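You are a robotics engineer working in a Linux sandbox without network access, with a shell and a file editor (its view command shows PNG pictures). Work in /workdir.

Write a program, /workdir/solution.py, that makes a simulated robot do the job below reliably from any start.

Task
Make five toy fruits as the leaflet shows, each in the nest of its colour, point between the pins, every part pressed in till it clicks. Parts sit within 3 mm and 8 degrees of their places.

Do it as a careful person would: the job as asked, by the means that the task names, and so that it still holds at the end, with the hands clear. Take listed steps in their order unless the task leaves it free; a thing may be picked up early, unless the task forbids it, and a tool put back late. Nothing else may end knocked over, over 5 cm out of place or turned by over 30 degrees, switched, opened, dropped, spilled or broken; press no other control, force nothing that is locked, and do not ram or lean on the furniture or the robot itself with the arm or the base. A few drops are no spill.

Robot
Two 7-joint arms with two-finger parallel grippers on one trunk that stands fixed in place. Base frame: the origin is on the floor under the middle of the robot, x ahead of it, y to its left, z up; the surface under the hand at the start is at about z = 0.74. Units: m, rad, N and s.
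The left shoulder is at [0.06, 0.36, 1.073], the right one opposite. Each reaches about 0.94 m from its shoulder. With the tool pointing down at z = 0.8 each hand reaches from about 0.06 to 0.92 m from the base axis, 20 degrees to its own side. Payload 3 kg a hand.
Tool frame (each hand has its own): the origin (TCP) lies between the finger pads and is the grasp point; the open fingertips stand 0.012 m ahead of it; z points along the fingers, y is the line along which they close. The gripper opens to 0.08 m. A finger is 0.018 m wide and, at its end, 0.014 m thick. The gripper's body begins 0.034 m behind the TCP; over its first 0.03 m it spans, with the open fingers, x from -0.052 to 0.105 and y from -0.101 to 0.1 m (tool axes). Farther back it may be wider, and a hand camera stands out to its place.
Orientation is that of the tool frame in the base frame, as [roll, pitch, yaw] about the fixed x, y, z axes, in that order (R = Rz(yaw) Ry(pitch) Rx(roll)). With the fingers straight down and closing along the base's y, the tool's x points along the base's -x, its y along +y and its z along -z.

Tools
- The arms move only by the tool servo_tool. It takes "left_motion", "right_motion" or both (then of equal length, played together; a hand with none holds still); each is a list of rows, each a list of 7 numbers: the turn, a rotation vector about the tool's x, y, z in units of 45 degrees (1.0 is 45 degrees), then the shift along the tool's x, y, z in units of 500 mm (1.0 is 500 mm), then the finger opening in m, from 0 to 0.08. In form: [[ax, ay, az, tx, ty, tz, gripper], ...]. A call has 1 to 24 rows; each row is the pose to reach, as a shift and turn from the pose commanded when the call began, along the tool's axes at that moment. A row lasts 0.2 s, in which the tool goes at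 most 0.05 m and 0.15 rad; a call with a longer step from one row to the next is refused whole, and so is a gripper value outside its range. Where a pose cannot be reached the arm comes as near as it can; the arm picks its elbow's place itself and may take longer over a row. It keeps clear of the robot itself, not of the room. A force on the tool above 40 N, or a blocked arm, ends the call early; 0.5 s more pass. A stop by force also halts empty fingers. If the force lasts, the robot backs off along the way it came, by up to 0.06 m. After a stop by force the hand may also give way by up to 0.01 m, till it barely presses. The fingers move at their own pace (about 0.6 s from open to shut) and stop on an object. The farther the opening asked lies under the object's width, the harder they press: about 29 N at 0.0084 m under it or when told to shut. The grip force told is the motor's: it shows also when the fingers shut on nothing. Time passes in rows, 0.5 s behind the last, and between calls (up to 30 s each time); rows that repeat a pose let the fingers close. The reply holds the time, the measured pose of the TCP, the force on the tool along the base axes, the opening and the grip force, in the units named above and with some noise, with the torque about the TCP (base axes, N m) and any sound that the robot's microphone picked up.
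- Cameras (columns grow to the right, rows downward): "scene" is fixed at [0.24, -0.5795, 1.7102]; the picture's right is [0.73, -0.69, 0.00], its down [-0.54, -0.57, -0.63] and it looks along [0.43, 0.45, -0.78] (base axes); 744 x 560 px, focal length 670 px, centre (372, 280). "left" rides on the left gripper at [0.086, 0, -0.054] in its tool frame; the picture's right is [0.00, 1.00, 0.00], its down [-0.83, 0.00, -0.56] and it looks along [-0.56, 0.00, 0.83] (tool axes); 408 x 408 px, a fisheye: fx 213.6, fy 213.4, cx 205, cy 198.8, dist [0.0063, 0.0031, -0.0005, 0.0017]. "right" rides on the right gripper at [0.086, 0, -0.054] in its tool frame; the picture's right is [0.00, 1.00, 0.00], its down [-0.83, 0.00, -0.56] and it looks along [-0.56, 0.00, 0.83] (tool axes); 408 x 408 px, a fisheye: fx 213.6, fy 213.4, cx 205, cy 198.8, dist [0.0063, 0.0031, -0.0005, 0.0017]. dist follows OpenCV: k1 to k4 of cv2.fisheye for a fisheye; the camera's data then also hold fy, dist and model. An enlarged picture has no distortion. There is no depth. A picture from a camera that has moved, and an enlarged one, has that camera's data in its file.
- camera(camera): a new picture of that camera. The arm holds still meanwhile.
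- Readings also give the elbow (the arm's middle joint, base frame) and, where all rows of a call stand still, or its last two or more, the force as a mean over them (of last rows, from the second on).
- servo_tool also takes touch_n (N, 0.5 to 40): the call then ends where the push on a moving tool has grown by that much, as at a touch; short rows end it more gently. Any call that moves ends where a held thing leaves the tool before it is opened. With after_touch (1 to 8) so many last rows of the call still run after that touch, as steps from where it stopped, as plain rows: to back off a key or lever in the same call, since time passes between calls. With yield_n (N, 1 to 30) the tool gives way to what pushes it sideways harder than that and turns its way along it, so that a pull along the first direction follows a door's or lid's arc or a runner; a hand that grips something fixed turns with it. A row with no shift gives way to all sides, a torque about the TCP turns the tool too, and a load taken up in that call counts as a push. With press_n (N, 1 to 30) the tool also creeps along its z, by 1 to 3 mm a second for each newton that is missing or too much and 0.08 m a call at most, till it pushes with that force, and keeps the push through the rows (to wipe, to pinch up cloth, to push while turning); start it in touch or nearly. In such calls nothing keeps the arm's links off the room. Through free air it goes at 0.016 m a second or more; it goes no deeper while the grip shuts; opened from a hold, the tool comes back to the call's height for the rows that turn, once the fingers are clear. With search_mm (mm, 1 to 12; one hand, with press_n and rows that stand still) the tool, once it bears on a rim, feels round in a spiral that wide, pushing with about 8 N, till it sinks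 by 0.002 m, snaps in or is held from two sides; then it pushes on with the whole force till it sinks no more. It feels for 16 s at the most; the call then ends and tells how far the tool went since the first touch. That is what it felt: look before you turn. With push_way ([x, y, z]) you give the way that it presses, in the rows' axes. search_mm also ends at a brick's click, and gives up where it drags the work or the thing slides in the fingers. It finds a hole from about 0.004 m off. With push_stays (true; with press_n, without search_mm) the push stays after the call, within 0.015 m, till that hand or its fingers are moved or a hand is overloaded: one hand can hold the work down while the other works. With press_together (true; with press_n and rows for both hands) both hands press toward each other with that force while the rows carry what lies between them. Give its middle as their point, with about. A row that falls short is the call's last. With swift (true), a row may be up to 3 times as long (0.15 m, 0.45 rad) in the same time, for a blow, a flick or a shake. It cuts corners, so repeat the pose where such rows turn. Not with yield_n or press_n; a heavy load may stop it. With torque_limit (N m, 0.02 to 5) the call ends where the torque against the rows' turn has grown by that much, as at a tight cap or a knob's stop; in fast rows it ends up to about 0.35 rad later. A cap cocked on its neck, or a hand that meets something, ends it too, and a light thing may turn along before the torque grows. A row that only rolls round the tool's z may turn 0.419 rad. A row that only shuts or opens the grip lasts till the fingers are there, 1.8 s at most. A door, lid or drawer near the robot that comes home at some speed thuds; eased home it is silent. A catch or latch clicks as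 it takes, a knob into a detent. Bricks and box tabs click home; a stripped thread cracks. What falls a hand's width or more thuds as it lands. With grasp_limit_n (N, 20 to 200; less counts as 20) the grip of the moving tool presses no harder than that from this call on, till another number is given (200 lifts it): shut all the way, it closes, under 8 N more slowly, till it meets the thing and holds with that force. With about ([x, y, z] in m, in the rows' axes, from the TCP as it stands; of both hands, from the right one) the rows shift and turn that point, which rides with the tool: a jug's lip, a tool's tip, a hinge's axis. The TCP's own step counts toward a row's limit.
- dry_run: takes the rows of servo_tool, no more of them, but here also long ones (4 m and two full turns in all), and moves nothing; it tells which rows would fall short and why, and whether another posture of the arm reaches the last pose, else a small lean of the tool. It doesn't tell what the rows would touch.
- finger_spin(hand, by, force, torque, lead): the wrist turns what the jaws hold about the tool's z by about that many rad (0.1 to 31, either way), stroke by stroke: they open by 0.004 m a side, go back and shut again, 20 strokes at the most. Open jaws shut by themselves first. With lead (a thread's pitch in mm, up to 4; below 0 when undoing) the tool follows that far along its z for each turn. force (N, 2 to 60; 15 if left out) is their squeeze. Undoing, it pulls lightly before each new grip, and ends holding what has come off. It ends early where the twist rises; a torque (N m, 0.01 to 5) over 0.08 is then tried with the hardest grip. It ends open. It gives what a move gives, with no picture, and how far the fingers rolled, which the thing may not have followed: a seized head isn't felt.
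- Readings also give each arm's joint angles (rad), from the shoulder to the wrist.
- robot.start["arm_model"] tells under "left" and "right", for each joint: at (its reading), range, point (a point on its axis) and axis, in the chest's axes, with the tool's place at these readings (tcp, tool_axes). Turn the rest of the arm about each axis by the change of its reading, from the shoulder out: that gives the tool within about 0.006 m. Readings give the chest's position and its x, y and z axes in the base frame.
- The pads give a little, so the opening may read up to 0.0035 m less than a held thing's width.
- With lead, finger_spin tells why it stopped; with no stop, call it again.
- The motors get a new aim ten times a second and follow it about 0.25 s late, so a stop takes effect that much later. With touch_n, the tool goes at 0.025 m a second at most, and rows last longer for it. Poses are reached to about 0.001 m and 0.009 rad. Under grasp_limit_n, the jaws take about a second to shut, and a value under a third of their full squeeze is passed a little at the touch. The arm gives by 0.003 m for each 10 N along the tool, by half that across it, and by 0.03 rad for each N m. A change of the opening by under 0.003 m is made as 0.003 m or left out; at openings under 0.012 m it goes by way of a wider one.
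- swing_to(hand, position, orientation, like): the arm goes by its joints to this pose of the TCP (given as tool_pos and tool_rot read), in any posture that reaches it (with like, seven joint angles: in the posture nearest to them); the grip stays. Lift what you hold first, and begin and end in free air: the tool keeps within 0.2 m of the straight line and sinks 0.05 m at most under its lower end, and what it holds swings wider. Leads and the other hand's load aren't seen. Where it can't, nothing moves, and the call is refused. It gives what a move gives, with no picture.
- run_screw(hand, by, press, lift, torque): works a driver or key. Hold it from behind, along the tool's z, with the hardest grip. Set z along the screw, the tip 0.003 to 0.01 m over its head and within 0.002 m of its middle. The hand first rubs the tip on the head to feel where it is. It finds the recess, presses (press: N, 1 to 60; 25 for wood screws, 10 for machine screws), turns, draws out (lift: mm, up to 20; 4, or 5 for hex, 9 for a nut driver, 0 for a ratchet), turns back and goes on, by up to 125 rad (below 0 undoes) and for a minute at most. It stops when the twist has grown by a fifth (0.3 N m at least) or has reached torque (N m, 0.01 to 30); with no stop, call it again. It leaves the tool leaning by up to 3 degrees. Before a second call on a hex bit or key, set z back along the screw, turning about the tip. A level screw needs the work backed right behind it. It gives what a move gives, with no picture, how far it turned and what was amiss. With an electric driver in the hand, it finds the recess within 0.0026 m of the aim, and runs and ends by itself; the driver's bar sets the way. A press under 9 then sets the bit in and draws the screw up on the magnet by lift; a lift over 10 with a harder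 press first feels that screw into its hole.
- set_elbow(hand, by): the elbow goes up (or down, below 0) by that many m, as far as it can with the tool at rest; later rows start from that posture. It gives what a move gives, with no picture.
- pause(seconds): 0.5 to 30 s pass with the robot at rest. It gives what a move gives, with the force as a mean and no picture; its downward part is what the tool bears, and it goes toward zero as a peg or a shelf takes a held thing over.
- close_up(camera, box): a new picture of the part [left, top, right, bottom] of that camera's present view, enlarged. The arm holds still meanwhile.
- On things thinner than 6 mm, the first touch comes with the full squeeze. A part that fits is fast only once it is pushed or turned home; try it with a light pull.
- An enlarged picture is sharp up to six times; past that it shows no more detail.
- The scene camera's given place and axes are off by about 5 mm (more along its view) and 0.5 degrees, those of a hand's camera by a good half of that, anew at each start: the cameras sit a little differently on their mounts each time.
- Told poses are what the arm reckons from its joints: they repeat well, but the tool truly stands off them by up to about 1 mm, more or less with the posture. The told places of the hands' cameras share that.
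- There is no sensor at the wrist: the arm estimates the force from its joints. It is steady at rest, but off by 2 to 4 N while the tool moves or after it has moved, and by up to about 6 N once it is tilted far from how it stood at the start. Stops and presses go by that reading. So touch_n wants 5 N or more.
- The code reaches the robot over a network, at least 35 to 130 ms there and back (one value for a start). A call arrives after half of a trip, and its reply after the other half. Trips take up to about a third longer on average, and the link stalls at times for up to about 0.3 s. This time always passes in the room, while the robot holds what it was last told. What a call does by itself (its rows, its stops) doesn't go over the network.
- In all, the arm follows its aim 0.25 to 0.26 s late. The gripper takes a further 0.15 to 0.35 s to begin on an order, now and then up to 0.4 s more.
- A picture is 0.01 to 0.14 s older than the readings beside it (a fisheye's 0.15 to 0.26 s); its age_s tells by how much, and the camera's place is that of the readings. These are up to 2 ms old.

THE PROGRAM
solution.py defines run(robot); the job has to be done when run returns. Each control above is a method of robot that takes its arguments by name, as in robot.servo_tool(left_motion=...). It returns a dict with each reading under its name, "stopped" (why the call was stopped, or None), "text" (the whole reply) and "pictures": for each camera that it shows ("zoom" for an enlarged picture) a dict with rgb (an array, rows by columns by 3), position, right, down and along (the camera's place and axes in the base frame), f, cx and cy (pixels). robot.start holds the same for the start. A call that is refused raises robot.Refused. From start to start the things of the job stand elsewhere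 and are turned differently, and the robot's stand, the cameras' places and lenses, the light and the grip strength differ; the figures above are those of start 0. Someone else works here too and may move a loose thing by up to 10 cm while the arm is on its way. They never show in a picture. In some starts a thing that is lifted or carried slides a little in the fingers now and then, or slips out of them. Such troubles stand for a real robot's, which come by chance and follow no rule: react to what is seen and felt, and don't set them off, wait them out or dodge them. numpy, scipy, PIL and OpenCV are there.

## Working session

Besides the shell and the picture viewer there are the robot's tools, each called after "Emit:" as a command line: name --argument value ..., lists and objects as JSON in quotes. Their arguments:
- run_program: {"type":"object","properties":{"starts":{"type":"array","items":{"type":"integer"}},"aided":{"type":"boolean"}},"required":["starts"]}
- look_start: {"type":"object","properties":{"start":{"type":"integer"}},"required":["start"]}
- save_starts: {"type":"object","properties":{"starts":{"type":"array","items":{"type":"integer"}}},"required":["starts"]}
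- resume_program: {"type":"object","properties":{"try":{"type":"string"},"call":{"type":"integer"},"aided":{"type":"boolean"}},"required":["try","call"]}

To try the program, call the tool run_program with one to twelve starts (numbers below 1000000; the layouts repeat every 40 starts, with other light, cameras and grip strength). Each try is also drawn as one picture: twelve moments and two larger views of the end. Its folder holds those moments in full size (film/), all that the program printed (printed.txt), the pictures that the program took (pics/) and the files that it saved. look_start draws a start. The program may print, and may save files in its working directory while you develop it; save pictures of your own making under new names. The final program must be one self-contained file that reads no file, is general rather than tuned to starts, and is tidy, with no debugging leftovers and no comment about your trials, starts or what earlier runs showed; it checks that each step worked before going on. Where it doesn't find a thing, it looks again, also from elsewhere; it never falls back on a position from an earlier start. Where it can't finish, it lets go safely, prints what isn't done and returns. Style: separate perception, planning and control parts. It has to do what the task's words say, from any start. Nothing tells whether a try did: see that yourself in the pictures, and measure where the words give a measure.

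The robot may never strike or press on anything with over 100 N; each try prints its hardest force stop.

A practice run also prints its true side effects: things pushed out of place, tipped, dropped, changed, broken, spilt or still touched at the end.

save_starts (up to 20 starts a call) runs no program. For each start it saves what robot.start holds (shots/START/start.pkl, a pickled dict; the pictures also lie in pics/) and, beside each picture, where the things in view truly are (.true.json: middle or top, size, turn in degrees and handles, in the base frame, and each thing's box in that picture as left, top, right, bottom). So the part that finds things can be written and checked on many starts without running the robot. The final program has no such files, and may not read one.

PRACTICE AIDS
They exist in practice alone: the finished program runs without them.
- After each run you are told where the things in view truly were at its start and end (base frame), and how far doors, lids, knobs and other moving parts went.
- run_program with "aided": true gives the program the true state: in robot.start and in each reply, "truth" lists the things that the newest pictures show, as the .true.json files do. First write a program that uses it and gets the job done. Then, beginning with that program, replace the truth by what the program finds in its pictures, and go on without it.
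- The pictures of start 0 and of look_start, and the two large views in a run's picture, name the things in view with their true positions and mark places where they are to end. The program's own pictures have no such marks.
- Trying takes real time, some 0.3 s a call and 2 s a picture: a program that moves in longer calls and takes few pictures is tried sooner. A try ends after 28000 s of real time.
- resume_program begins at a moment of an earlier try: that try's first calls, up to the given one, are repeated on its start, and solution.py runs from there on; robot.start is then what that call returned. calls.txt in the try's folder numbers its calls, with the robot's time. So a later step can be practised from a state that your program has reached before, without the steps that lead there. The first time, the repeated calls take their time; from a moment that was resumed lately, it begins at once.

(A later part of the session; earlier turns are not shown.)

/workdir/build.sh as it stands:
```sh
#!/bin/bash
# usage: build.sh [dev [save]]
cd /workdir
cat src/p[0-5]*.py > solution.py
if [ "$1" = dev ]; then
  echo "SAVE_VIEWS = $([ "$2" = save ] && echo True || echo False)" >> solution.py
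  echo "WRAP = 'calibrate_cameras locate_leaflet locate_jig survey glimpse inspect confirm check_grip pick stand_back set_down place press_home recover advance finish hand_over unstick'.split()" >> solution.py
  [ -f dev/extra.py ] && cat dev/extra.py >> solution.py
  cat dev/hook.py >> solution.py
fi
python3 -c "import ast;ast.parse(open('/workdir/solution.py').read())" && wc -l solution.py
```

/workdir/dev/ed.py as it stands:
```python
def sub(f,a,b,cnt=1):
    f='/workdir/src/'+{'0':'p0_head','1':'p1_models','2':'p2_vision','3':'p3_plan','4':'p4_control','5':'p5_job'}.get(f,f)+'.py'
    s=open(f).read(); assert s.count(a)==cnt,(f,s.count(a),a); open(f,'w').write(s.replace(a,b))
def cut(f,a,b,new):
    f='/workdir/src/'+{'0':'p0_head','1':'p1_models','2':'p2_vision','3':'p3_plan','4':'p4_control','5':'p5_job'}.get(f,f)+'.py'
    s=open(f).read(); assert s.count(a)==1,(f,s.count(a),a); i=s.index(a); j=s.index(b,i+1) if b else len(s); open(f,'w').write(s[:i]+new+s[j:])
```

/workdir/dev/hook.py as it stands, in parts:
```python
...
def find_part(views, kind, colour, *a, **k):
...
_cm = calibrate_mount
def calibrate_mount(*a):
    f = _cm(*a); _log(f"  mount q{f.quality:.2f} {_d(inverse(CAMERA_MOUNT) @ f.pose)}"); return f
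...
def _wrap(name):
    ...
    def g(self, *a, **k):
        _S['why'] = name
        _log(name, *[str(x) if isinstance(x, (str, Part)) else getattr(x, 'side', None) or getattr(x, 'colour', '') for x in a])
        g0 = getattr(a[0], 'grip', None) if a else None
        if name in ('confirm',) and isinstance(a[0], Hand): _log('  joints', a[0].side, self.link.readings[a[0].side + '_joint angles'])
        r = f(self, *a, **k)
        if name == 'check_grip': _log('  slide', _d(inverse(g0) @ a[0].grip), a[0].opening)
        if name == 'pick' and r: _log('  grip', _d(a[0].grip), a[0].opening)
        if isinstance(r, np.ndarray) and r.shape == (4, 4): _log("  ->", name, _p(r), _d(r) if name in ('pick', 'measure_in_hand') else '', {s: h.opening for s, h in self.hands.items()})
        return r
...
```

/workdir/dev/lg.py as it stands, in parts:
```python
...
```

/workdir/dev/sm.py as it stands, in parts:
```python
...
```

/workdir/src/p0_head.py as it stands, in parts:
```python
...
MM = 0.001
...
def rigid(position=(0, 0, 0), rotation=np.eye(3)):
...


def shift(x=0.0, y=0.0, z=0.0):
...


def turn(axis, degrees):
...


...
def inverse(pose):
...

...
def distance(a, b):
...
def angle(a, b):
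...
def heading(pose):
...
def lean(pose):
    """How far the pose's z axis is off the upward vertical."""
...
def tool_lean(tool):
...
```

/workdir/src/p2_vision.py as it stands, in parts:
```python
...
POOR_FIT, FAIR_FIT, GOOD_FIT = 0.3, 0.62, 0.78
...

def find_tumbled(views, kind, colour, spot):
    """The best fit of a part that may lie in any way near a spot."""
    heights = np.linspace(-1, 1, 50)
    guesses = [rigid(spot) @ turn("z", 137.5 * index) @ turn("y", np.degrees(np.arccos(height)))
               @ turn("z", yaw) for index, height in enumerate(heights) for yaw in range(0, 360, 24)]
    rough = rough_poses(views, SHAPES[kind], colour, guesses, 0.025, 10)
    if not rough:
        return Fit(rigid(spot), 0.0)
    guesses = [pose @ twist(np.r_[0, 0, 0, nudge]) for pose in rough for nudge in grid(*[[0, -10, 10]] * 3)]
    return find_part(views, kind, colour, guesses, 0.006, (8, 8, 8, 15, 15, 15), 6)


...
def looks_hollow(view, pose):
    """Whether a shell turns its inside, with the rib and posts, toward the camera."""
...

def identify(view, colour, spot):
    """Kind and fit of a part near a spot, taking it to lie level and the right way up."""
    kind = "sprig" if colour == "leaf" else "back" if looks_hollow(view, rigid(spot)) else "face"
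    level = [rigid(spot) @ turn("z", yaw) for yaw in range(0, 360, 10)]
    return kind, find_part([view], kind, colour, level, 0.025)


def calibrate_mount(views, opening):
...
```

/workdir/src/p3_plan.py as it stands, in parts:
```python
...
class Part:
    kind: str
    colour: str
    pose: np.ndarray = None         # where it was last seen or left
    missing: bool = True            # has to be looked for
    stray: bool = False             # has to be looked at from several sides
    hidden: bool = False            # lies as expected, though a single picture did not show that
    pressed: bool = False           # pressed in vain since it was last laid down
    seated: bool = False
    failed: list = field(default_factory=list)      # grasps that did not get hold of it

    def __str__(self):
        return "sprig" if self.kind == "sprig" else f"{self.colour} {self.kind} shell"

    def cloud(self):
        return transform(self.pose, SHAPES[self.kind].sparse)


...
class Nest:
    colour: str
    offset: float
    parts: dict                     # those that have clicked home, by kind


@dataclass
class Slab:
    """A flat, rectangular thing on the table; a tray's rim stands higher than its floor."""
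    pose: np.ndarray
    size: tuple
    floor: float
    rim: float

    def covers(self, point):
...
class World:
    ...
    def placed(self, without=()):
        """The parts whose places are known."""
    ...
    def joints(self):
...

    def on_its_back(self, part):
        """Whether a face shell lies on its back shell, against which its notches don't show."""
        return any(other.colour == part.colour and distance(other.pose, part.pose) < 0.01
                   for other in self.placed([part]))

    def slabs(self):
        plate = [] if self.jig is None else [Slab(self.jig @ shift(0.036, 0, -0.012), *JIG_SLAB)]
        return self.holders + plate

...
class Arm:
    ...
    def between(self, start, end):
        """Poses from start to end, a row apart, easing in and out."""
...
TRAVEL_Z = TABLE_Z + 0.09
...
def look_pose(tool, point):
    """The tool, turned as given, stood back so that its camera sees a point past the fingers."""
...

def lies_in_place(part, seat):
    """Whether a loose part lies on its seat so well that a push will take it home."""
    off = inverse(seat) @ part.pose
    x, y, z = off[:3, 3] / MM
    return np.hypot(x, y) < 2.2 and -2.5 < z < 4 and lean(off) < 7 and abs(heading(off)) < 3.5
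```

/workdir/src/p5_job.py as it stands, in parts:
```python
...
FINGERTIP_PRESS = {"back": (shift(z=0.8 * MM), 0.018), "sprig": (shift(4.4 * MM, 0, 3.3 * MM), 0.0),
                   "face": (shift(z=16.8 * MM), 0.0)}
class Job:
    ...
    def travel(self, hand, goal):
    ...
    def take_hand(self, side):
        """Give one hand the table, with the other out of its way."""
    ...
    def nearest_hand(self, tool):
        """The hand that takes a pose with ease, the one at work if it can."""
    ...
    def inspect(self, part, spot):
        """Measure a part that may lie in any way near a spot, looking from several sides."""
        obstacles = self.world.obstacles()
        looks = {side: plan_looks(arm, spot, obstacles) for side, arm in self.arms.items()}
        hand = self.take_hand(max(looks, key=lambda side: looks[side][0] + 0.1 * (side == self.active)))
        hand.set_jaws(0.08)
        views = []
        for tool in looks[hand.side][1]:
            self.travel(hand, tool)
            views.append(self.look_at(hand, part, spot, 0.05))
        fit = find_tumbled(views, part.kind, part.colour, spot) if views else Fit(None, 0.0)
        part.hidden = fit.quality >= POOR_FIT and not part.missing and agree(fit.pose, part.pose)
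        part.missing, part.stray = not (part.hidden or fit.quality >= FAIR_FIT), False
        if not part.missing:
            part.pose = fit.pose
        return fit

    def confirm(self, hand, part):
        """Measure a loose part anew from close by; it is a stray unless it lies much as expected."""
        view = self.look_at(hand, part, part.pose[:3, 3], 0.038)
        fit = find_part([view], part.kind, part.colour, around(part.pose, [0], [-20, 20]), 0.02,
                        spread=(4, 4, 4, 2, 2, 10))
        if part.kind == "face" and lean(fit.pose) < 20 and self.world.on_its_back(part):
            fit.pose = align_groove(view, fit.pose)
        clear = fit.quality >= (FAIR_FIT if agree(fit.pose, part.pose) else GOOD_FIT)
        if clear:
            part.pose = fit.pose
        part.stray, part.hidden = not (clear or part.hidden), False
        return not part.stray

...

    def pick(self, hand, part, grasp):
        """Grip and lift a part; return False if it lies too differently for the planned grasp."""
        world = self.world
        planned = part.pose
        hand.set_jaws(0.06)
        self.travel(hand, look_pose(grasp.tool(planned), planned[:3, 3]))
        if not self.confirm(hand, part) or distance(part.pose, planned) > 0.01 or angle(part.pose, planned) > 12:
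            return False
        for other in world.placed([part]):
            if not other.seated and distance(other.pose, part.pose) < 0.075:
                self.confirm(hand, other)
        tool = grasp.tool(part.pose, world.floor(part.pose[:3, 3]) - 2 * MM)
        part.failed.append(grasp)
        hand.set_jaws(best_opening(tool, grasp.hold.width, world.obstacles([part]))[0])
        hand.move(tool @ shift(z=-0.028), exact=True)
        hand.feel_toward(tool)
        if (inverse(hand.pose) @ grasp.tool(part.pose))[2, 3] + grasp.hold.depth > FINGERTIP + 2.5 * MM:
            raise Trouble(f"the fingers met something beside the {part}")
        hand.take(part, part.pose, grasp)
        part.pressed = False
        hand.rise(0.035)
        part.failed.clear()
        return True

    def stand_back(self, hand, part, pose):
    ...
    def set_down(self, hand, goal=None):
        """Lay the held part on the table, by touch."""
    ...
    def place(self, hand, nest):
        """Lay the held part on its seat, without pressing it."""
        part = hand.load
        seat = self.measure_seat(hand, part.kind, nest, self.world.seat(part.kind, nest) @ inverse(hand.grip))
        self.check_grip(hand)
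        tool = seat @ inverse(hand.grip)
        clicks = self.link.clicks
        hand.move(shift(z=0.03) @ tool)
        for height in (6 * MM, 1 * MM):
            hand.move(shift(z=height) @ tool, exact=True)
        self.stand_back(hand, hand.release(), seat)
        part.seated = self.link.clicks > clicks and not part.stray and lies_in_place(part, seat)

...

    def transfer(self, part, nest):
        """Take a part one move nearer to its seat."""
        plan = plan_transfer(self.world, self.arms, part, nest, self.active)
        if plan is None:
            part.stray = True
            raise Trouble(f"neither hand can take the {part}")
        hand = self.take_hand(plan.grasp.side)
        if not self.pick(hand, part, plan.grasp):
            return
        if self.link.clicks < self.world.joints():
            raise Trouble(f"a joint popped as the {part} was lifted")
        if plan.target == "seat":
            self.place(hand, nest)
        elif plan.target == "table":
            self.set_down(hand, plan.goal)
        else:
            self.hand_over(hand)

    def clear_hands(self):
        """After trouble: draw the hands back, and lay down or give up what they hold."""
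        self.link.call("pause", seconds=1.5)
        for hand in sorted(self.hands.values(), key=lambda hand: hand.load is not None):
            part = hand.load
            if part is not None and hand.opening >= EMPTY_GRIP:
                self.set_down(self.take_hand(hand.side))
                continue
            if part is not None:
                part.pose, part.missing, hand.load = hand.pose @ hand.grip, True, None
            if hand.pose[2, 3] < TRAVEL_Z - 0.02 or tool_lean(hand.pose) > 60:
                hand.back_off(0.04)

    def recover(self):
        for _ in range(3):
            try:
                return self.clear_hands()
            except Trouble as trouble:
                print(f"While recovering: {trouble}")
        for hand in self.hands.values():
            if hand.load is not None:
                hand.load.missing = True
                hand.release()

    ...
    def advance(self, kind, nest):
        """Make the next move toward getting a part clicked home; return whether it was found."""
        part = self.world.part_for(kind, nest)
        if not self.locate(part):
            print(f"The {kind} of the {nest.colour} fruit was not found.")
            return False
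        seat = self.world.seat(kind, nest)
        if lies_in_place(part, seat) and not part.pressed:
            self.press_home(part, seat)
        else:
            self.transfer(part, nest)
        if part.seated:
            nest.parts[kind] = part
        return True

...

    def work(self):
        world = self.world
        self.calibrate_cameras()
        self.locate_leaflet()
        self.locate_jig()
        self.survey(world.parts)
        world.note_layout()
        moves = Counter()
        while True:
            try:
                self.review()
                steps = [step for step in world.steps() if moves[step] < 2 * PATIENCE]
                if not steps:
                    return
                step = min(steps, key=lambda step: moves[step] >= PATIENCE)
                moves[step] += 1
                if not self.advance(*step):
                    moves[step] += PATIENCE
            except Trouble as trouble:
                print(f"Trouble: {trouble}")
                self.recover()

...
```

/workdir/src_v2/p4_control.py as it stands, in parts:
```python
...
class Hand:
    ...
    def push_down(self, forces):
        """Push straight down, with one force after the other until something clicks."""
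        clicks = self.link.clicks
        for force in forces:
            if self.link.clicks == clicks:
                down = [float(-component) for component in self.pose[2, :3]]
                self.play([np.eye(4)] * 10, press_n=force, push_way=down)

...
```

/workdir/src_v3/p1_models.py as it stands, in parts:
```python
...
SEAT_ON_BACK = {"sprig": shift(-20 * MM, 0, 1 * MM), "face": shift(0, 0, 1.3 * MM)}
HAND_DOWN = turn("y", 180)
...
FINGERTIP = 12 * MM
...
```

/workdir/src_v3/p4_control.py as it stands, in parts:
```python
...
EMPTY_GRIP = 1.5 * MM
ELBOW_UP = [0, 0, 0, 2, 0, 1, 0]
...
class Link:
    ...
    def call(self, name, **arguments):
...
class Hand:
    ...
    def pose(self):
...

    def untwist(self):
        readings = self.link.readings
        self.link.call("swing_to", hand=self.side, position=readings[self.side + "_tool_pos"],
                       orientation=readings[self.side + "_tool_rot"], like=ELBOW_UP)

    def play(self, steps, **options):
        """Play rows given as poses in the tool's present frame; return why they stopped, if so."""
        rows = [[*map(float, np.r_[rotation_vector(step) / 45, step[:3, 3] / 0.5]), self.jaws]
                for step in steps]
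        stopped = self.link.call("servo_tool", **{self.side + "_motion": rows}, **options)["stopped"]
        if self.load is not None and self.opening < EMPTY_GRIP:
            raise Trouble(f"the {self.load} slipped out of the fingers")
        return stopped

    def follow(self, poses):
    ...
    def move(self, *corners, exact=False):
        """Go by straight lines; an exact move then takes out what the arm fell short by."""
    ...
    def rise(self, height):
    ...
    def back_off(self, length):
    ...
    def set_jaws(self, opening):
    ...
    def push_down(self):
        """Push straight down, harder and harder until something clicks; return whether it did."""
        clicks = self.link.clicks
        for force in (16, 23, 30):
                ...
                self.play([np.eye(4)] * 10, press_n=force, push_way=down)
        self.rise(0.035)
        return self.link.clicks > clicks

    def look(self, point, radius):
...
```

View /tmp/m.png

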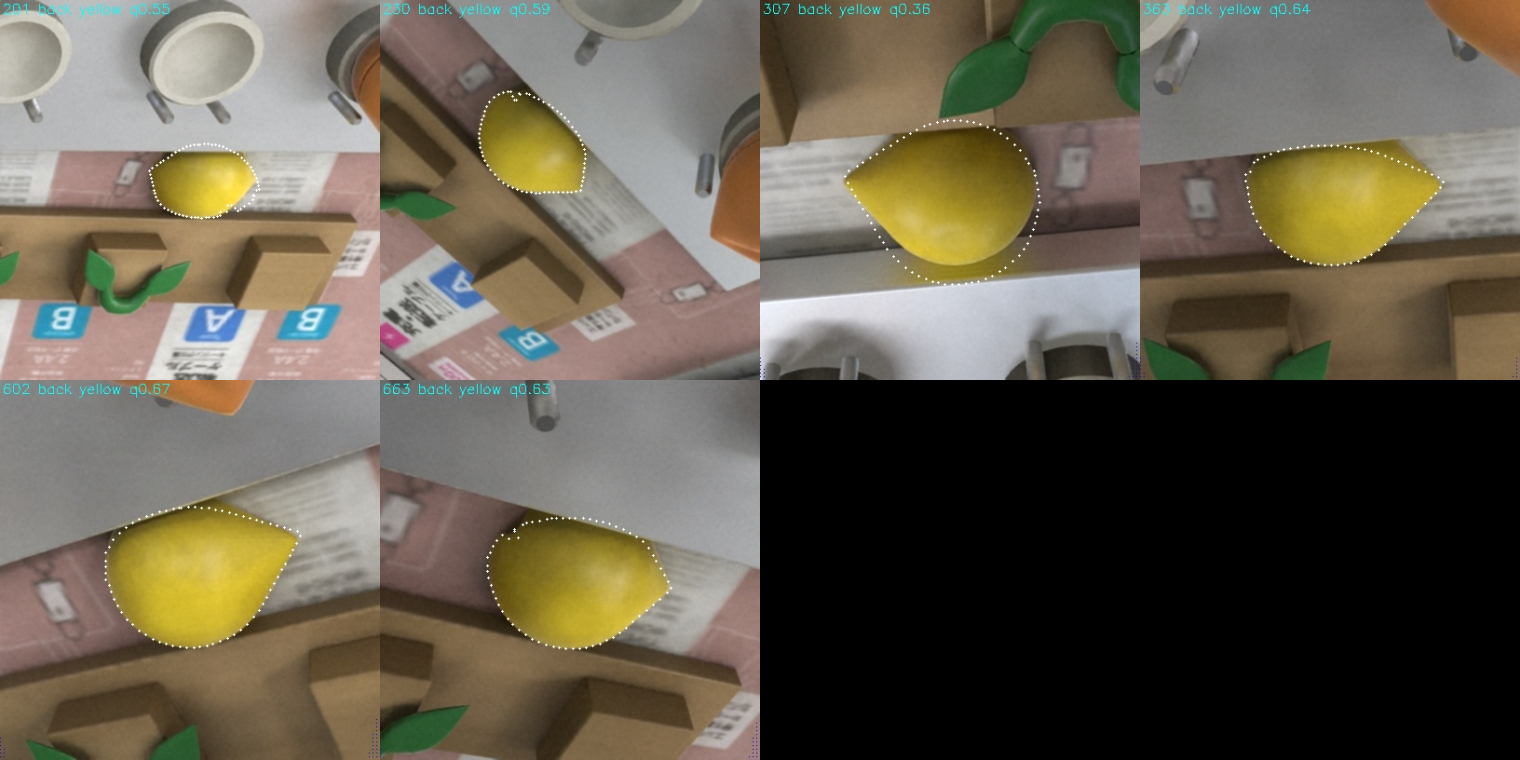

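```bash
cd /workdir && python3 dev/lg.py 045_start3 2335 2460 | grep -v "glimpse\|pause" | cut -c1-170; echo ......; grep -n "joints" runs/045_start3/log.txt | tail -5;  python3 dev/lg.py 045_start3 4050 4104 | cut -c1-220
```

```text
2335    {'press_n': 16}  ['heard: snap'] [-7.3, 0.2, 17.1] [0.6589, -0.3079, 0.7858] 0.0
2337 advance face red
2337 inspect red face shell 
2346   find3 face red q0.74 (765.2,-419.8,759.6) h22.7 l1.6 ERR [ 0.5 -0.4 -8.5] yaw -0.3 
2346 PLAN red face shell at (765.2,-419.8,759.6) h22.7 l1.6: right TIP_HOLD az0 p0  -> seat cost 1
2349   find1 face red q0.94 (765.1,-419.8,759.1) h22.9 l1.4 ERR [ 0.4 -0.4 -9. ] yaw -0.1 
2350   find1 face purple q0.89 (791.2,-479.9,758.9) h-37.5 l1.6 ERR [ 0.1 -1.1 -9.1] yaw -0.5 
2357   grip d[-0.  -0.  10.9] r[   0.  -179.9    0.1] 0.033
2359   seat red q0.98 (675.0,-184.3,770.2) h2.4 l0.0 -> (675.1,-184.5,770.3) h2.5 l0.0 ERR [ 0.7 -0.4  8.3] yaw -0.5 
2360   find1 face red q0.96 (675.4,-183.6,817.9) h2.2 l0.2 ERR [-0.  -0.5 -8.1] yaw 0.2 
2360   find1 face red q0.96 (675.8,-183.7,817.7) h1.9 l0.7 ERR [ 0.4 -0.6 -8.3] yaw -0.1 
2360   slide d[-0.2  0.2  0.2] r[-0. -0. -0.] 0.033
2363 DROP red face shell (675.0,-185.0,787.7) h-177.2 l179.9
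2368    {}  ['heard: snap'] [-8.3, 1.5, 15.7] [0.6748, -0.1845, 0.7864] 0.0317
2369 PRINT Trouble: the right arm fell short
2370 set_down right
2371    {} STOPPED stopped in row 3 (right hand): the held thing left the tool; the commanded pose is now the measured one [] [0.9, 1.7, 0.7] [0.6736, -0.182, 0.8202] 0.0
2371 PRINT While recovering: the red face shell slipped out of the fingers
2372 advance face red
2372 survey 
2381   find1 face yellow q0.97 (898.7,-424.5,757.9) h47.8 l0.1 ERR [  2.1  -1.9 -10.1] yaw -0.2 
2382   find1 face yellow q0.61 (743.5,-83.6,733.3) h3.8 l10.5 ERR [  9.1   0.6 -15.2] yaw 93.8 
2383   find1 face green q0.97 (855.3,-469.3,757.7) h27.7 l0.4 ERR [  1.4  -1.6 -10.3] yaw -0.3 
2384   find1 sprig leaf q0.89 (788.1,-124.4,757.4) h-7.2 l6.4 ERR [ 1.5 -0.3 -0.7] yaw -1.2 
2385   find1 face purple q0.94 (791.8,-481.4,757.7) h-37.6 l0.7 ERR [  0.7  -2.6 -10.3] yaw -0.6 
2394   find1 face red q0.87 (689.1,-212.0,751.2) h-102.7 l4.1 ERR [ 10.3 -31.5 -29. ] yaw -103.7 
2395   find1 face yellow q0.76 (737.9,-88.6,739.9) h89.8 l1.1 ERR [-0.1 -1.  -8.1] yaw 179.8 
2395 inspect red face shell 
2404   find3 face red q0.76 (674.9,-184.2,771.0) h52.6 l21.4 ERR [-0.9  2.7 -8.5] yaw 51.6 
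2404 PLAN red face shell at (674.9,-184.2,771.0) h52.6 l21.4: right TIP_HOLD az-22 p0  -> seat cost 57
2410   find1 face red q0.94 (674.2,-186.0,772.2) h36.7 l21.3 ERR [-0.9  0.1 -7.7] yaw 35.7 
2410 advance face red
2410 PLAN red face shell at (674.2,-186.0,772.2) h36.7 l21.3: right TIP_HOLD az-12 p0  -> seat cost 35
2412   find1 face red q0.98 (673.7,-185.7,773.0) h20.0 l21.0 ERR [-1.  -0.5 -7.1] yaw 19.0 
2412 advance face red
2412 PLAN red face shell at (673.7,-185.7,773.0) h20.0 l21.0: right TIP_HOLD az-22 p0  -> seat cost 34
2414   find1 face red q0.95 (674.8,-184.5,771.3) h-0.6 l21.0 ERR [ 0.4 -0.6 -9.2] yaw -1.6 
2414 advance face red
2414 PLAN red face shell at (674.8,-184.5,771.3) h-0.6 l21.0: right TIP_HOLD az-22 p0  -> seat cost 38
2416   find1 face red q0.88 (674.9,-184.2,771.3) h9.1 l21.0 ERR [ 0.5  0.3 -9.1] yaw 8.1 
2422    {}  ['heard: pop'] [1.4, 0.9, -1.1] [0.6765, -0.1875, 0.8162] 0.0324
2422   grip d[-0.3 -0.   9.9] r[ -33.9 -176.7   -0.3] 0.0324
2424   seat red q0.00 (675.1,-184.5,770.3) h2.5 l0.0 -> (675.1,-184.5,770.3) h2.5 l0.0 ERR [ -1.3   3.6 -39.7] yaw 6.5 
2425   find1 face red q0.40 (673.1,-184.0,818.7) h2.6 l0.2 ERR [-1.3 -1.8 -7.3] yaw 8.6 
2425   find1 face red q0.74 (674.1,-184.4,818.1) h-4.0 l19.6 ERR [-0.4 -2.6 -7.5] yaw 2.0 
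2425 PRINT Trouble: the red face shell has shifted in the fingers
2426 set_down right
2428    {'touch_n': 6} TOUCH [] [1.4, 0.6, 0.5] [0.5312, 0.0161, 0.7686] 0.0325
2432   find1 face red q0.57 (526.1,14.7,757.4) h-5.2 l8.9 ERR [ 2.6 -1.7 -8. ] yaw 7.8 
2432 advance face red
2432 inspect red face shell 
2441   find3 face red q0.66 (527.1,14.1,756.9) h-9.8 l34.8 ERR [ 3.3 -2.4 -7.6] yaw 3.2 
2441 PLAN red face shell at (527.1,14.1,756.9) h-9.8 l34.8: right TIP_HOLD az22 p5  -> seat cost 36
2445   find1 face red q0.72 (525.4,13.5,757.3) h-10.7 l36.1 ERR [ 1.6 -3.1 -7.3] yaw 2.3 
2450   grip d[ 0.3  0.  10.7] r[-33.5 171.8  -1.6] 0.0328
2452   seat red q0.00 (675.1,-184.5,770.3) h2.5 l0.0 -> (675.1,-184.5,770.3) h2.5 l0.0 ERR [ -5.3   1.6 -38.7] yaw -3.5 
2453   find1 face red q0.39 (678.2,-182.8,817.9) h2.6 l0.0 ERR [-2.2 -6.6 -5.1] yaw -2.4 
2453   find1 face red q0.59 (679.0,-182.4,817.3) h9.0 l17.2 ERR [-1.5 -5.8 -4.8] yaw 4.0 
2453 PRINT Trouble: the red face shell has shifted in the fingers
2454 set_down right
2456    {'touch_n': 6} TOUCH [] [1.0, 1.3, 0.2] [0.5324, 0.0168, 0.7692] 0.0328
2460   find1 face red q0.62 (523.0,10.2,758.1) h9.6 l8.6 ERR [ 2.5 -1.2 -7.3] yaw 17.6 
2460 advance face red
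2460 inspect red face shell 
......
2347:[3842 5789.4]   joints right [1.061, 0.529, -0.298, 2.157, -0.949, 0.426, 2.04]
2363:[3859 5817.8]   joints right [0.635, 0.593, 0.038, 1.997, -0.044, 0.557, 0.918]
2431:[4042 6039.3]   joints right [0.267, 0.569, 0.269, 2.107, -1.984, 0.049, 1.939]
2447:[4059 6068.0]   joints right [-0.12, 0.895, 0.853, 1.855, -0.826, 0.904, 0.782]
2456:[4075 6109.0]   joints right [-1.941, -0.593, 2.684, 2.436, -0.003, -0.356, 0.571]
4050   grip d[-0.3 -0.  11.3] r[-33.2 171.8  -1.5] 0.0325
4052   seat red q0.00 (675.1,-184.5,770.3) h2.5 l0.0 -> (675.1,-184.5,770.3) h2.5 l0.0 ERR [ -4.3  -0.4 -38.7] yaw -3.5 
4053   find1 face red q0.39 (678.8,-182.2,817.6) h2.9 l0.2 ERR [-0.6 -4.  -7.4] yaw -1.1 
4053   find1 face red q0.57 (679.1,-181.9,817.4) h7.2 l6.4 ERR [-0.4 -3.5 -7.4] yaw 3.2 
4053 PRINT Trouble: the red face shell has shifted in the fingers
4054    call pause {'seconds': 1.5}  [] [1.3, 1.4, -0.9] [0.6805, -0.1813, 0.8284] 0.0325
4054 set_down right
4056    {'touch_n': 6} TOUCH [] [1.5, 2.3, -0.8] [0.5319, 0.0158, 0.7688] 0.0325
4060   find1 face red q0.69 (518.0,10.1,757.9) h9.6 l8.0 ERR [ 4.5  0.7 -8.6] yaw 17.6 
4060 advance face red
4060 inspect red face shell 
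4069   find3 face red q0.64 (518.9,10.2,757.6) h-8.4 l32.7 ERR [ 5.  -0.3 -7.7] yaw -0.4 
4069 PLAN red face shell at (518.9,10.2,757.6) h-8.4 l32.7: right TIP_HOLD az22 p0  -> seat cost 23
4072    call swing_to {'hand': 'right', 'position': [0.4203, -0.4497, 1.0004], 'orientation': [-3.14, 0.004, -3.14], 'like': [0, 0, 0, 2, 0, 1, 0]}  [] [-0.3, 1.7, -1.2] [0.42, -0.4496, 1.0] 0.08
4076   find1 face red q0.68 (517.0,9.5,757.8) h-10.0 l36.0 ERR [ 3.1 -1.1 -7.4] yaw -2.0 
4081   grip d[ 0.7  0.  11.3] r[-34.  176.7   0.3] 0.0324
4084 PRINT Trouble: the right arm fell short
4085    call pause {'seconds': 1.5}  [] [-0.6, 2.1, -0.9] [0.5662, -0.0627, 0.8275] 0.0324
4085 set_down right
4088 PRINT While recovering: the right arm fell short
4089    call pause {'seconds': 1.5}  [] [-0.3, 1.5, -0.8] [0.5616, -0.0603, 0.8256] 0.0324
4089 set_down right
4092 PRINT While recovering: the right arm fell short
4093    call pause {'seconds': 1.5}  [] [0.6, 2.2, -0.1] [0.5577, -0.0579, 0.8253] 0.0324
4093 set_down right
4096 PRINT While recovering: the right arm fell short
4097 advance face red
4097 survey 
4097 glimpse   
4099 PRINT Trouble: servo_tool was refused: row 1 steps farther than a row can; nothing moved
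4100    call pause {'seconds': 1.5}  [] [1.5, 1.6, -1.6] [0.5385, -0.0988, 0.8466] 0.0394
4100 advance face red
4100 survey 
4100 glimpse   
4103 PRINT Trouble: the right arm fell short
4104    call pause {'seconds': 1.5}  [] [0.2, 2.0, -0.2] [0.5097, -0.1776, 0.875] 0.0394
4104 advance face red
4104 survey 
4104 glimpse   
```

```bash
cd /workdir && python3 dev/sm.py 045_start7 | cut -c1-250; python3 dev/lg.py 045_start7 255 330 | grep -v "glimpse\|pause" | cut -c1-190
```

```text
045_start7 snaps 15 plans 29 inspect 6 glimpse 14 swing 0 j3max 0.616 [1049 1512.3] END cpu 142.853763653
     [ 75 71.5] PRINT Trouble: the orange back shell slipped out of the fingers
     [ 230 276.6] PRINT Trouble: the orange face shell slipped out of the fingers
     [ 290 355.2] PRINT Trouble: the orange face shell has shifted in the fingers
     [ 383 492.7] call servo_tool {} STOPPED stopped in row 1 (right hand): the force on the tool passed its limit at 65 N (the readings are from after the stop); the commanded pose is now the me
     [ 383 492.7] PRINT Trouble: the right arm stopped in row 1 (right hand): the force on the tool passed its limit at 65 N (the readings are from after the stop); the commanded pose is now the 
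     [ 458 612.6] PRINT Trouble: the purple back shell slipped out of the fingers
     [ 647 906.7] PRINT Trouble: the sprig slipped out of the fingers
     [ 765 1068.8] PRINT Trouble: the sprig slipped out of the fingers
     [ 878 1226.7] PRINT Trouble: the red face shell slipped out of the fingers
260   find1 back red q0.92 (493.9,69.8,761.3) h56.4 l1.5 ERR [-0.1  0.8  9.4] yaw 0.4 
261   find1 face orange q1.00 (633.6,-129.8,754.3) h6.1 l4.8 ERR [  9.2 -19.4 -26.4] yaw 5.1 
262   find1 back green q0.97 (553.4,85.6,760.1) h-74.0 l0.6 ERR [ 0.4 -0.9  8.1] yaw -0.0 
263   find1 back purple q0.80 (612.7,102.1,761.1) h145.8 l1.5 ERR [-1.2  0.2  9.2] yaw -0.2 
263 inspect orange face shell 
272   find3 face orange q0.69 (624.6,-110.1,772.3) h-0.4 l24.2 ERR [ 0.2 -0.1 -8.7] yaw -1.4 
272 PLAN orange face shell at (624.6,-110.1,772.3) h-0.4 l24.2: right TIP_HOLD az0 p0  -> seat cost 69
278   find1 face orange q0.89 (623.3,-110.7,772.9) h21.9 l23.7 ERR [-1.4  0.6 -7.7] yaw 20.9 
278 advance face orange
278 PLAN orange face shell at (623.3,-110.7,772.9) h21.9 l23.7: right TIP_HOLD az12 p0  -> seat cost 60
280   find1 face orange q0.90 (623.7,-111.3,772.3) h23.5 l23.5 ERR [-1.1  0.1 -8.2] yaw 22.5 
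287   grip d[ 0.   0.4 11.2] r[-18.8 179.   -0.5] 0.0315
289   seat orange q0.93 (624.4,-110.7,769.5) h1.4 l0.1 -> (624.3,-110.6,769.5) h1.5 l0.1 ERR [-0.1 -0.6  7.5] yaw -0.5 
290   find1 face orange q0.22 (624.3,-105.8,818.2) h1.4 l0.2 ERR [-2.1  2.3 -6.8] yaw 24.4 
290   find1 face orange q0.77 (626.0,-110.0,816.0) h-22.1 l24.4 ERR [-0.7 -3.3 -8.9] yaw 0.9 
290 PRINT Trouble: the orange face shell has shifted in the fingers
291 set_down right
293    {'touch_n': 6} TOUCH [] [0.2, -0.3, 1.9] [0.3994, -0.0336, 0.7577] 0.0315
297   find1 face orange q0.88 (400.3,-34.0,739.9) h-24.5 l0.8 ERR [-0.4 -0.5 -8.2] yaw -0.5 
297 advance face orange
297 PLAN orange face shell at (400.3,-34.0,739.9) h-24.5 l0.8: right TIP_HOLD az0 p0  -> seat cost 0
299   find1 face orange q0.93 (400.4,-34.1,739.7) h-24.8 l1.2 ERR [-0.3 -0.7 -8.3] yaw -0.8 
306   grip d[ 0.1 -0.2 12.5] r[   0.4 -179.8   -0. ] 0.0331
308   seat orange q0.97 (624.3,-110.6,769.5) h1.5 l0.1 -> (624.3,-110.6,769.5) h1.3 l0.1 ERR [-0.1 -0.5  7.5] yaw -0.7 
309   find1 face orange q0.87 (624.6,-110.1,814.7) h1.4 l0.1 ERR [ 0.2 -1.  -9.3] yaw -0.6 
309   find1 face orange q0.83 (624.9,-110.0,814.5) h1.6 l0.8 ERR [ 0.5 -0.9 -9.4] yaw -0.4 
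309   slide d[-0.2  0.   0.1] r[-0. -0.  0.] 0.0331
320   find1 face orange q0.97 (624.3,-110.5,771.9) h2.2 l0.2 ERR [-0.1 -0.4 -9.2] yaw -0.8 
320   groove (624.3,-110.5,771.9) h2.2 l0.2 -> (624.3,-110.5,771.9) h2.2 l0.2 ERR [-0.1 -0.4 -9.2] yaw -0.8 
320 advance face orange
320 press_home orange face shell 
322   find1 face orange q0.97 (624.5,-110.6,771.8) h2.9 l1.1 ERR [ 0.1 -0.4 -9.3] yaw -0.1 
322   groove (624.5,-110.6,771.8) h2.9 l1.1 -> (624.5,-110.6,771.8) h1.4 l1.1 ERR [ 0.1 -0.5 -9.3] yaw -1.6 
328    {'press_n': 16}  ['heard: snap'] [-5.7, -3.9, 17.2] [0.6251, -0.1099, 0.7992] 0.0
330 advance back yellow
330 PLAN yellow back shell at (607.5,44.4,755.4) h-19.8 l5.9: right DEEP_HOLD az0 p0  -> seat cost 3
```

```bash
cd /workdir && python3 dev/sm.py 028 041 042 043 044 | grep snaps; python3 dev/lg.py 045_start7 330 392 | grep -v "glimpse\|pause" | cut -c1-330; python3 dev/lg.py 045_start3 2078 2092 | cut -c1-330; sed -n '380,384p' runs/045_start7/calls.txt | cut -c1-400
```

```text
028_start0 snaps 15 plans 22 inspect 2 glimpse 3 swing 1 j3max 0.684 [ 586  934.0] END cpu 63.238392759
028_start4 snaps 15 plans 15 inspect 0 glimpse 2 swing 0 j3max 0.583 [ 464  715.1] END cpu 31.514894342
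028_start5 snaps 16 plans 17 inspect 1 glimpse 2 swing 0 j3max 0.506 [ 510  735.0] END cpu 38.550321369
028_start6 snaps 15 plans 16 inspect 1 glimpse 2 swing 1 j3max 0.555 [ 504  749.9] END cpu 40.207103423
028_start8 snaps 13 plans 33 inspect 17 glimpse 4 swing 6 j3max 2.344 [ 765 1382.8] END cpu 129.961520165
028_start9 snaps 15 plans 18 inspect 3 glimpse 8 swing 1 j3max 0.738 [ 606  896.6] END cpu 54.922396263
041_start10 snaps 15 plans 19 inspect 3 glimpse 3 swing 0 j3max 0.555 [ 569  921.1] END cpu 48.515263908
041_start11 snaps 15 plans 16 inspect 0 glimpse 2 swing 0 j3max 0.717 [ 478  690.5] END cpu 26.526001437
041_start12 snaps 13 plans 29 inspect 2 glimpse 4 swing 0 j3max 0.639 [ 618  972.1] END cpu 42.330271842
041_start13 snaps 15 plans 15 inspect 0 glimpse 3 swing 0 j3max 0.309 [ 448  653.6] END cpu 27.944048958
041_start14 snaps 15 plans 15 inspect 0 glimpse 3 swing 0 j3max 0.492 [ 473  725.6] END cpu 28.241915903
041_start15 snaps 15 plans 19 inspect 2 glimpse 2 swing 0 j3max 0.314 [ 558  851.4] END cpu 41.721249001
042_start13 snaps 15 plans 15 inspect 0 glimpse 3 swing 0 j3max 0.319 [ 491  734.8] END cpu 30.963449141
042_start4 snaps 15 plans 15 inspect 0 glimpse 2 swing 0 j3max 0.504 [ 474  745.1] END cpu 29.531544441
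043_start16 snaps 15 plans 23 inspect 2 glimpse 4 swing 1 j3max 0.592 [ 775 1093.5] END cpu 64.030244239
043_start17 snaps 15 plans 20 inspect 0 glimpse 2 swing 0 j3max 0.501 [ 686  982.5] END cpu 46.406607897
044_start18 snaps 13 plans 47 inspect 14 glimpse 32 swing 4 j3max 1.03 [1532 2326.3] END cpu 260.270499695
044_start19 snaps 15 plans 35 inspect 13 glimpse 28 swing 0 j3max 0.717 [1376 1873.9] END cpu 172.722536145
330 advance back yellow
330 PLAN yellow back shell at (607.5,44.4,755.4) h-19.8 l5.9: right DEEP_HOLD az0 p0  -> seat cost 3
333   find1 back yellow q1.00 (603.7,40.4,759.9) h-29.0 l1.0 ERR [-0.1 -0.3  7.9] yaw 0.0 
334   find1 back purple q0.76 (613.8,102.4,758.4) h146.5 l0.8 ERR [-0.2  0.4  6.4] yaw 0.5 
335   find1 back green q0.92 (553.3,86.0,759.4) h-74.3 l2.3 ERR [ 0.2 -0.5  7.6] yaw -0.3 
342   grip d[0.2 0.  6.7] r[ -0.1 180.   -0. ] 0.0331
345   find1 back yellow q0.94 (577.9,-172.4,812.7) h-0.1 l0.1 ERR [-0.5 -0.4  7.7] yaw -0.1 
345   find1 back yellow q0.95 (578.3,-172.4,812.2) h-0.1 l1.1 ERR [-0.1 -0.4  7.2] yaw -0.1 
345   slide d[ 0.2  0.  -0.3] r[ 0. -0.  0.] 0.0331
356   find1 back yellow q0.95 (624.0,-172.7,770.6) h0.2 l0.5 ERR [-0.4 -0.6  6.6] yaw -0.8 
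356 advance back yellow
356 press_home yellow back shell 
358   find1 back yellow q0.93 (624.4,-172.7,770.5) h0.3 l0.5 ERR [ 0.  -0.7  6.6] yaw -0.7 
364    {'press_n': 16}  ['heard: snap'] [-4.3, -0.2, 17.3] [0.6261, -0.1722, 0.7823] 0.0179
366 advance back red
366 PLAN red back shell at (494.3,69.4,759.1) h55.5 l1.4: right DEEP_HOLD az0 p0  -> seat cost 2
369   find1 back red q0.91 (493.6,69.1,759.3) h56.2 l0.4 ERR [-0.4  0.1  7.4] yaw 0.2 
370   find1 back green q0.87 (553.8,85.7,759.0) h-74.3 l1.2 ERR [ 0.7 -0.8  7. ] yaw -0.3 
376   grip d[ 0.4 -0.6  6.6] r[  0.5 179.7  -0.1] 0.0331
379   find1 back red q0.99 (579.4,-234.0,811.7) h-0.2 l0.3 ERR [ 1.  -0.   6.7] yaw -0.2 
379   find1 back red q0.99 (579.4,-234.0,811.8) h-0.5 l0.4 ERR [ 1.  -0.   6.8] yaw -0.5 
379   slide d[ 1.   0.6 -0.4] r[-0.  0. -0.] 0.0331
382 DROP red back shell (623.5,-235.1,783.0) h179.4 l179.7
383    {} STOPPED stopped in row 1 (right hand): the force on the tool passed its limit at 65 N (the readings are from after the stop); the commanded pose is now the measured one [] [-1.7, 0.8, 7.4] [0.62
383 PRINT Trouble: the right arm stopped in row 1 (right hand): the force on the tool passed its limit at 65 N (the readings are from after the stop); the commanded pose is now the measured one
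384 set_down right
387    {'touch_n': 6} TOUCH [] [1.0, 0.1, 1.9] [0.4001, -0.0334, 0.7683] 0.003
391   find1 back red q0.93 (416.4,-20.7,755.2) h-38.0 l1.6 ERR [ 0.2 -0.9  7.1] yaw -0.0 
391 advance back red
391 PLAN red back shell at (416.4,-20.7,755.2) h-38.0 l1.6: right DEEP_HOLD az0 p0  -> seat cost 2
2078 advance sprig purple
2078 PLAN sprig at (756.2,-263.4,742.8) h57.2 l5.7: right EXTRA az-36.5 p-5 F -> table cost 128
2083   find1 sprig leaf q0.88 (757.1,-262.7,743.2) h57.6 l5.4 ERR [ 0.8 -0.2  1.1] yaw 0.6 
2084   find1 sprig leaf q0.00 (773.9,-308.6,757.8) h-5.0 l6.0 ERR [ 17.3 -45.6  15.8] yaw -62.0 
2090    {} STOPPED stopped in row 2 (right hand): the force on the tool passed its limit at 54 N (the readings are from after the stop); the commanded pose is now the measured one [] [0.2, 1.8, -0.6] [0.73
2091 PRINT Trouble: the fingers missed the sprig
2092    call pause {'seconds': 1.5}  [] [1.0, 1.8, -0.2] [0.7386, -0.2616, 0.7574] 0.018
380 488.7 s servo_tool
381 490.1 s servo_tool
382 491.1 s pause
383 492.7 s servo_tool
384 494.8 s pause
```

```bash
cd /workdir/dev && python3 - <<'E'
from ed import *
cut('4','    def untwist(self):','    def play(','''    def untwist(self):
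        """Draw back into free air, as far as the arm comes, and bring the elbow up there."""
        x, y, z = self.pose[:3, 3]
        if z < 0.95:
            for place in (x, y, z + 0.05), (min(x, 0.55), y, 0.97):
                self.follow(self.arm.between(self.pose, rigid(place, self.pose[:3, :3])))
        readings = self.link.readings
        self.link.call("swing_to", hand=self.side, position=readings[self.side + "_tool_pos"],
                       orientation=readings[self.side + "_tool_rot"], like=ELBOW_UP)

''')
sub('4','''until something clicks; return whether it did."""''','''until something clicks."""''')
sub('4','''        self.rise(0.035)
        return self.link.clicks > clicks
''','''        self.rise(0.035)
''')
cut('5','''            if part is not None and hand.opening >= EMPTY_GRIP:
                self.set_down''','    def recover(self):','''            if part is not None and hand.opening < EMPTY_GRIP:
                part.pose, part.missing, hand.load = hand.pose @ hand.grip, True, None
            if hand.load is None and (hand.pose[2, 3] < TRAVEL_Z - 0.02 or tool_lean(hand.pose) > 60):
                hand.back_off(0.04)
            if hand.twisted:
                hand.untwist()
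            if hand.load is not None:
                self.set_down(self.take_hand(hand.side))

''')
# level refit
sub('5','''        part.hidden = fit.quality >= POOR_FIT''','''        if part.kind == "face" and fit.quality > 0 and self.world.on_its_back(part, fit.pose, 3 * MM):
            fit = find_level(views, part.kind, part.colour, fit.pose[:3, 3])
        part.hidden = fit.quality >= POOR_FIT''')
sub('5','self.world.on_its_back(part):','self.world.on_its_back(part, fit.pose, 10 * MM):')
cut('3','    def on_its_back(self, part):','    def slabs(','''    def on_its_back(self, face, pose, within):
        """Whether a face shell at pose lies on its back shell, against which its rim doesn't show."""
        return any(other.colour == face.colour and distance(other.pose @ SEAT_ON_BACK["face"], pose) < within
                   for other in self.placed([face]))

''')
cut('2','def identify(view, colour, spot):','def calibrate_mount','''def identify(view, colour, spot):
    """Kind and fit of a part near a spot, taking it to lie level."""
    kind = "sprig" if colour == "leaf" else "back" if looks_hollow(view, rigid(spot)) else "face"
    return kind, find_level([view], kind, colour, spot)


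''')
sub('2','def find_tumbled(','''def find_level(views, kind, colour, spot):
    """The best fit of a part that lies level and the right way up near a spot."""
    return find_part(views, kind, colour, [rigid(spot) @ turn("z", yaw) for yaw in range(0, 360, 10)], 0.025)


def find_tumbled(''')
cut('3','def lies_in_place(part, seat):',None,'''def lies_in_place(part, seat, clicked):
    """Whether a part lies on its seat so well that a push will take it home, or that it may stay."""
    off = inverse(seat) @ part.pose
    x, y, z = off[:3, 3] / MM
    return (np.hypot(x, y) < (3 if clicked else 2.2) and -2.5 < z < 4 and lean(off) < 7
            and abs(heading(off)) < (7 if clicked else 3.5))
''')
cut('5','    def pick(self, hand, part, grasp):','        for other in world.placed([part]):','''    def approach(self, hand, part, tool):
        """Look at a part from behind the pose that is to take it; return whether it lies as planned."""
        planned = part.pose
        hand.set_jaws(0.06)
        self.travel(hand, look_pose(tool, planned[:3, 3]))
        return self.confirm(hand, part) and distance(part.pose, planned) < 0.01 and angle(part.pose, planned) < 12

    def pick(self, hand, part, grasp):
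        """Grip and lift a part that the hand has approached."""
        world = self.world
''')
sub('5','''        part.failed.clear()
        return True
''','''        part.failed.clear()
''')
sub('5','''        clicks = self.link.clicks
        hand.move(shift(z=0.03) @ tool)''','''        hand.move(shift(z=0.03) @ tool)''')
cut('5','''        part.seated = self.link.clicks > clicks and not''','    def transfer(','''
    def ready(self, part, seat):
        """Whether a part only wants pressing."""
        return not part.pressed and lies_in_place(part, seat, self.link.clicks > self.world.joints())

    def press_home(self, part, seat):
        """Press a part that lies on its seat with the fingertips, if a last look finds it in place."""
        hand = self.nearest_hand(seat @ HAND_DOWN)
        if not (self.approach(hand, part, seat @ HAND_DOWN) and self.ready(part, seat)):
            return
        touch, opening = FINGERTIP_PRESS[part.kind]
        tool = rigid((part.pose @ touch)[:3, 3], seat[:3, :3]) @ HAND_DOWN @ shift(z=-FINGERTIP)
        hand.set_jaws(opening)
        self.travel(hand, shift(z=0.03) @ tool)
        hand.move(shift(z=4 * MM) @ tool, exact=True)
        part.pressed = part.stray = True
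        hand.push_down()

''')
sub('5','''        if not self.pick(hand, part, plan.grasp):
            return
''','''        as_planned = self.approach(hand, part, plan.grasp.tool(part.pose))
        if not as_planned or self.ready(part, self.world.seat(part.kind, nest)):
            return
        self.pick(hand, part, plan.grasp)
''')
cut('5','        if lies_in_place(part, seat) and not part.pressed:','    def work(self):','''        if self.ready(part, seat):
            self.press_home(part, seat)
        else:
            self.transfer(part, nest)
        if part.pressed and self.link.clicks > self.world.joints():
            nest.add(part, seat)
            self.link.clicks = self.world.joints()
        return True

    def review(self):
        """After a joint was heard to pop, go over the topmost parts until the loose one is found."""
        for nest in self.world.nests:
            if nest.parts and self.link.clicks < self.world.joints():
                part = nest.remove_top()
                seat = part.pose
                self.press_home(part, seat)
                if part.pressed:
                    nest.add(part, seat)
        self.link.clicks = max(self.link.clicks, self.world.joints())

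''')
sub('3','''    parts: dict                     # those that have clicked home, by kind
''','''    parts: dict                     # those that have clicked home, by kind

    def add(self, part, seat):
        part.pose, part.seated, part.stray, part.pressed = seat, True, False, False
        self.parts[part.kind] = part

    def remove_top(self):
        _, part = self.parts.popitem()
        part.seated = False
        return part
''')
sub('3','pressed in vain since it was last laid down','has been pressed since it was last laid down')
E
cd .. && sed -i 's/check_grip pick stand_back/check_grip pick stand_back/' build.sh && sed -i "s/if name == 'pick' and r:/if name == 'pick':/" dev/hook.py && ./build.sh dev && sed -n '/def approach/,/def recover/p' src/p5_job.py
```

```text
1848 solution.py
    def approach(self, hand, part, tool):
        """Look at a part from behind the pose that is to take it; return whether it lies as planned."""
        planned = part.pose
        hand.set_jaws(0.06)
        self.travel(hand, look_pose(tool, planned[:3, 3]))
        return self.confirm(hand, part) and distance(part.pose, planned) < 0.01 and angle(part.pose, planned) < 12

    def pick(self, hand, part, grasp):
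        """Grip and lift a part that the hand has approached."""
        world = self.world
        for other in world.placed([part]):
            if not other.seated and distance(other.pose, part.pose) < 0.075:
                self.confirm(hand, other)
        tool = grasp.tool(part.pose, world.floor(part.pose[:3, 3]) - 2 * MM)
        part.failed.append(grasp)
        hand.set_jaws(best_opening(tool, grasp.hold.width, world.obstacles([part]))[0])
        hand.move(tool @ shift(z=-0.028), exact=True)
        hand.feel_toward(tool)
        if (inverse(hand.pose) @ grasp.tool(part.pose))[2, 3] + grasp.hold.depth > FINGERTIP + 2.5 * MM:
            raise Trouble(f"the fingers met something beside the {part}")
        hand.take(part, part.pose, grasp)
        part.pressed = False
        hand.rise(0.035)
        part.failed.clear()

    def stand_back(self, hand, part, pose):
        """Leave a part that was let go at pose, and measure how it has come to lie."""
        part.pose = pose
        hand.move(look_pose(hand.pose, pose[:3, 3]))
        hand.set_jaws(0.06)
        if not self.confirm(hand, part) and part.kind == "sprig":
            hand.set_jaws(0.0)
            if hand.opening >= EMPTY_GRIP:
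                # A leaf has wedged itself into a pad; the other hand can pull it out.
                hand.load = part
                self.hand_over(hand)

    def set_down(self, hand, goal=None):
        """Lay the held part on the table, by touch."""
        if goal is None:
            goal = plan_rest(self.world, hand.arm, hand.load, hand.grip)
        tool = goal @ inverse(hand.grip)
        self.travel(hand, shift(z=0.03) @ tool)
        hand.feel_toward(shift(z=-3 * MM) @ tool, force=6)
        self.stand_back(hand, hand.release(), goal)

    def hand_over(self, giver):
        """Pass the held part to the other hand, which lays it down turned over."""
        part = giver.load
        taking, meeting = plan_handover(self.world, self.arms, part, giver.grasp)
        taker = self.hands[taking.side]
        taker.set_jaws(taking.hold.width + 0.012)
        self.travel(giver, meeting @ inverse(giver.grip))
        self.travel(taker, taking.tool(meeting) @ shift(z=-0.08))
        self.check_grip(giver, strict=False)
        pose = giver.pose @ giver.grip
        taker.move(taking.tool(pose) @ shift(z=-0.028), exact=True)
        if taker.feel_toward(taking.tool(pose)):
            raise Trouble(f"the hands touched while passing the {part}")
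        taker.take(part, pose, taking)
        giver.release(gap=0.08)
        giver.feel_toward(giver.pose @ shift(z=-0.025), force=20)
        giver.back_off(0.06)
        self.set_down(self.take_hand(taker.side))

    def place(self, hand, nest):
        """Lay the held part on its seat, without pressing it."""
        part = hand.load
        seat = self.measure_seat(hand, part.kind, nest, self.world.seat(part.kind, nest) @ inverse(hand.grip))
        self.check_grip(hand)
        tool = seat @ inverse(hand.grip)
        hand.move(shift(z=0.03) @ tool)
        for height in (6 * MM, 1 * MM):
            hand.move(shift(z=height) @ tool, exact=True)
        self.stand_back(hand, hand.release(), seat)

    def ready(self, part, seat):
        """Whether a part only wants pressing."""
        return not part.pressed and lies_in_place(part, seat, self.link.clicks > self.world.joints())

    def press_home(self, part, seat):
        """Press a part that lies on its seat with the fingertips, if a last look finds it in place."""
        hand = self.nearest_hand(seat @ HAND_DOWN)
        if not (self.approach(hand, part, seat @ HAND_DOWN) and self.ready(part, seat)):
            return
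        touch, opening = FINGERTIP_PRESS[part.kind]
        tool = rigid((part.pose @ touch)[:3, 3], seat[:3, :3]) @ HAND_DOWN @ shift(z=-FINGERTIP)
        hand.set_jaws(opening)
        self.travel(hand, shift(z=0.03) @ tool)
        hand.move(shift(z=4 * MM) @ tool, exact=True)
        part.pressed = part.stray = True
        hand.push_down()

    def transfer(self, part, nest):
        """Take a part one move nearer to its seat."""
        plan = plan_transfer(self.world, self.arms, part, nest, self.active)
        if plan is None:
            part.stray = True
            raise Trouble(f"neither hand can take the {part}")
        hand = self.take_hand(plan.grasp.side)
        as_planned = self.approach(hand, part, plan.grasp.tool(part.pose))
        if not as_planned or self.ready(part, self.world.seat(part.kind, nest)):
            return
        self.pick(hand, part, plan.grasp)
        if self.link.clicks < self.world.joints():
            raise Trouble(f"a joint popped as the {part} was lifted")
        if plan.target == "seat":
            self.place(hand, nest)
        elif plan.target == "table":
            self.set_down(hand, plan.goal)
        else:
            self.hand_over(hand)

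    def clear_hands(self):
        """After trouble: draw the hands back, and lay down or give up what they hold."""
        self.link.call("pause", seconds=1.5)
        for hand in sorted(self.hands.values(), key=lambda hand: hand.load is not None):
            part = hand.load
            if part is not None and hand.opening < EMPTY_GRIP:
                part.pose, part.missing, hand.load = hand.pose @ hand.grip, True, None
            if hand.load is None and (hand.pose[2, 3] < TRAVEL_Z - 0.02 or tool_lean(hand.pose) > 60):
                hand.back_off(0.04)
            if hand.twisted:
                hand.untwist()
            if hand.load is not None:
                self.set_down(self.take_hand(hand.side))

    def recover(self):
```

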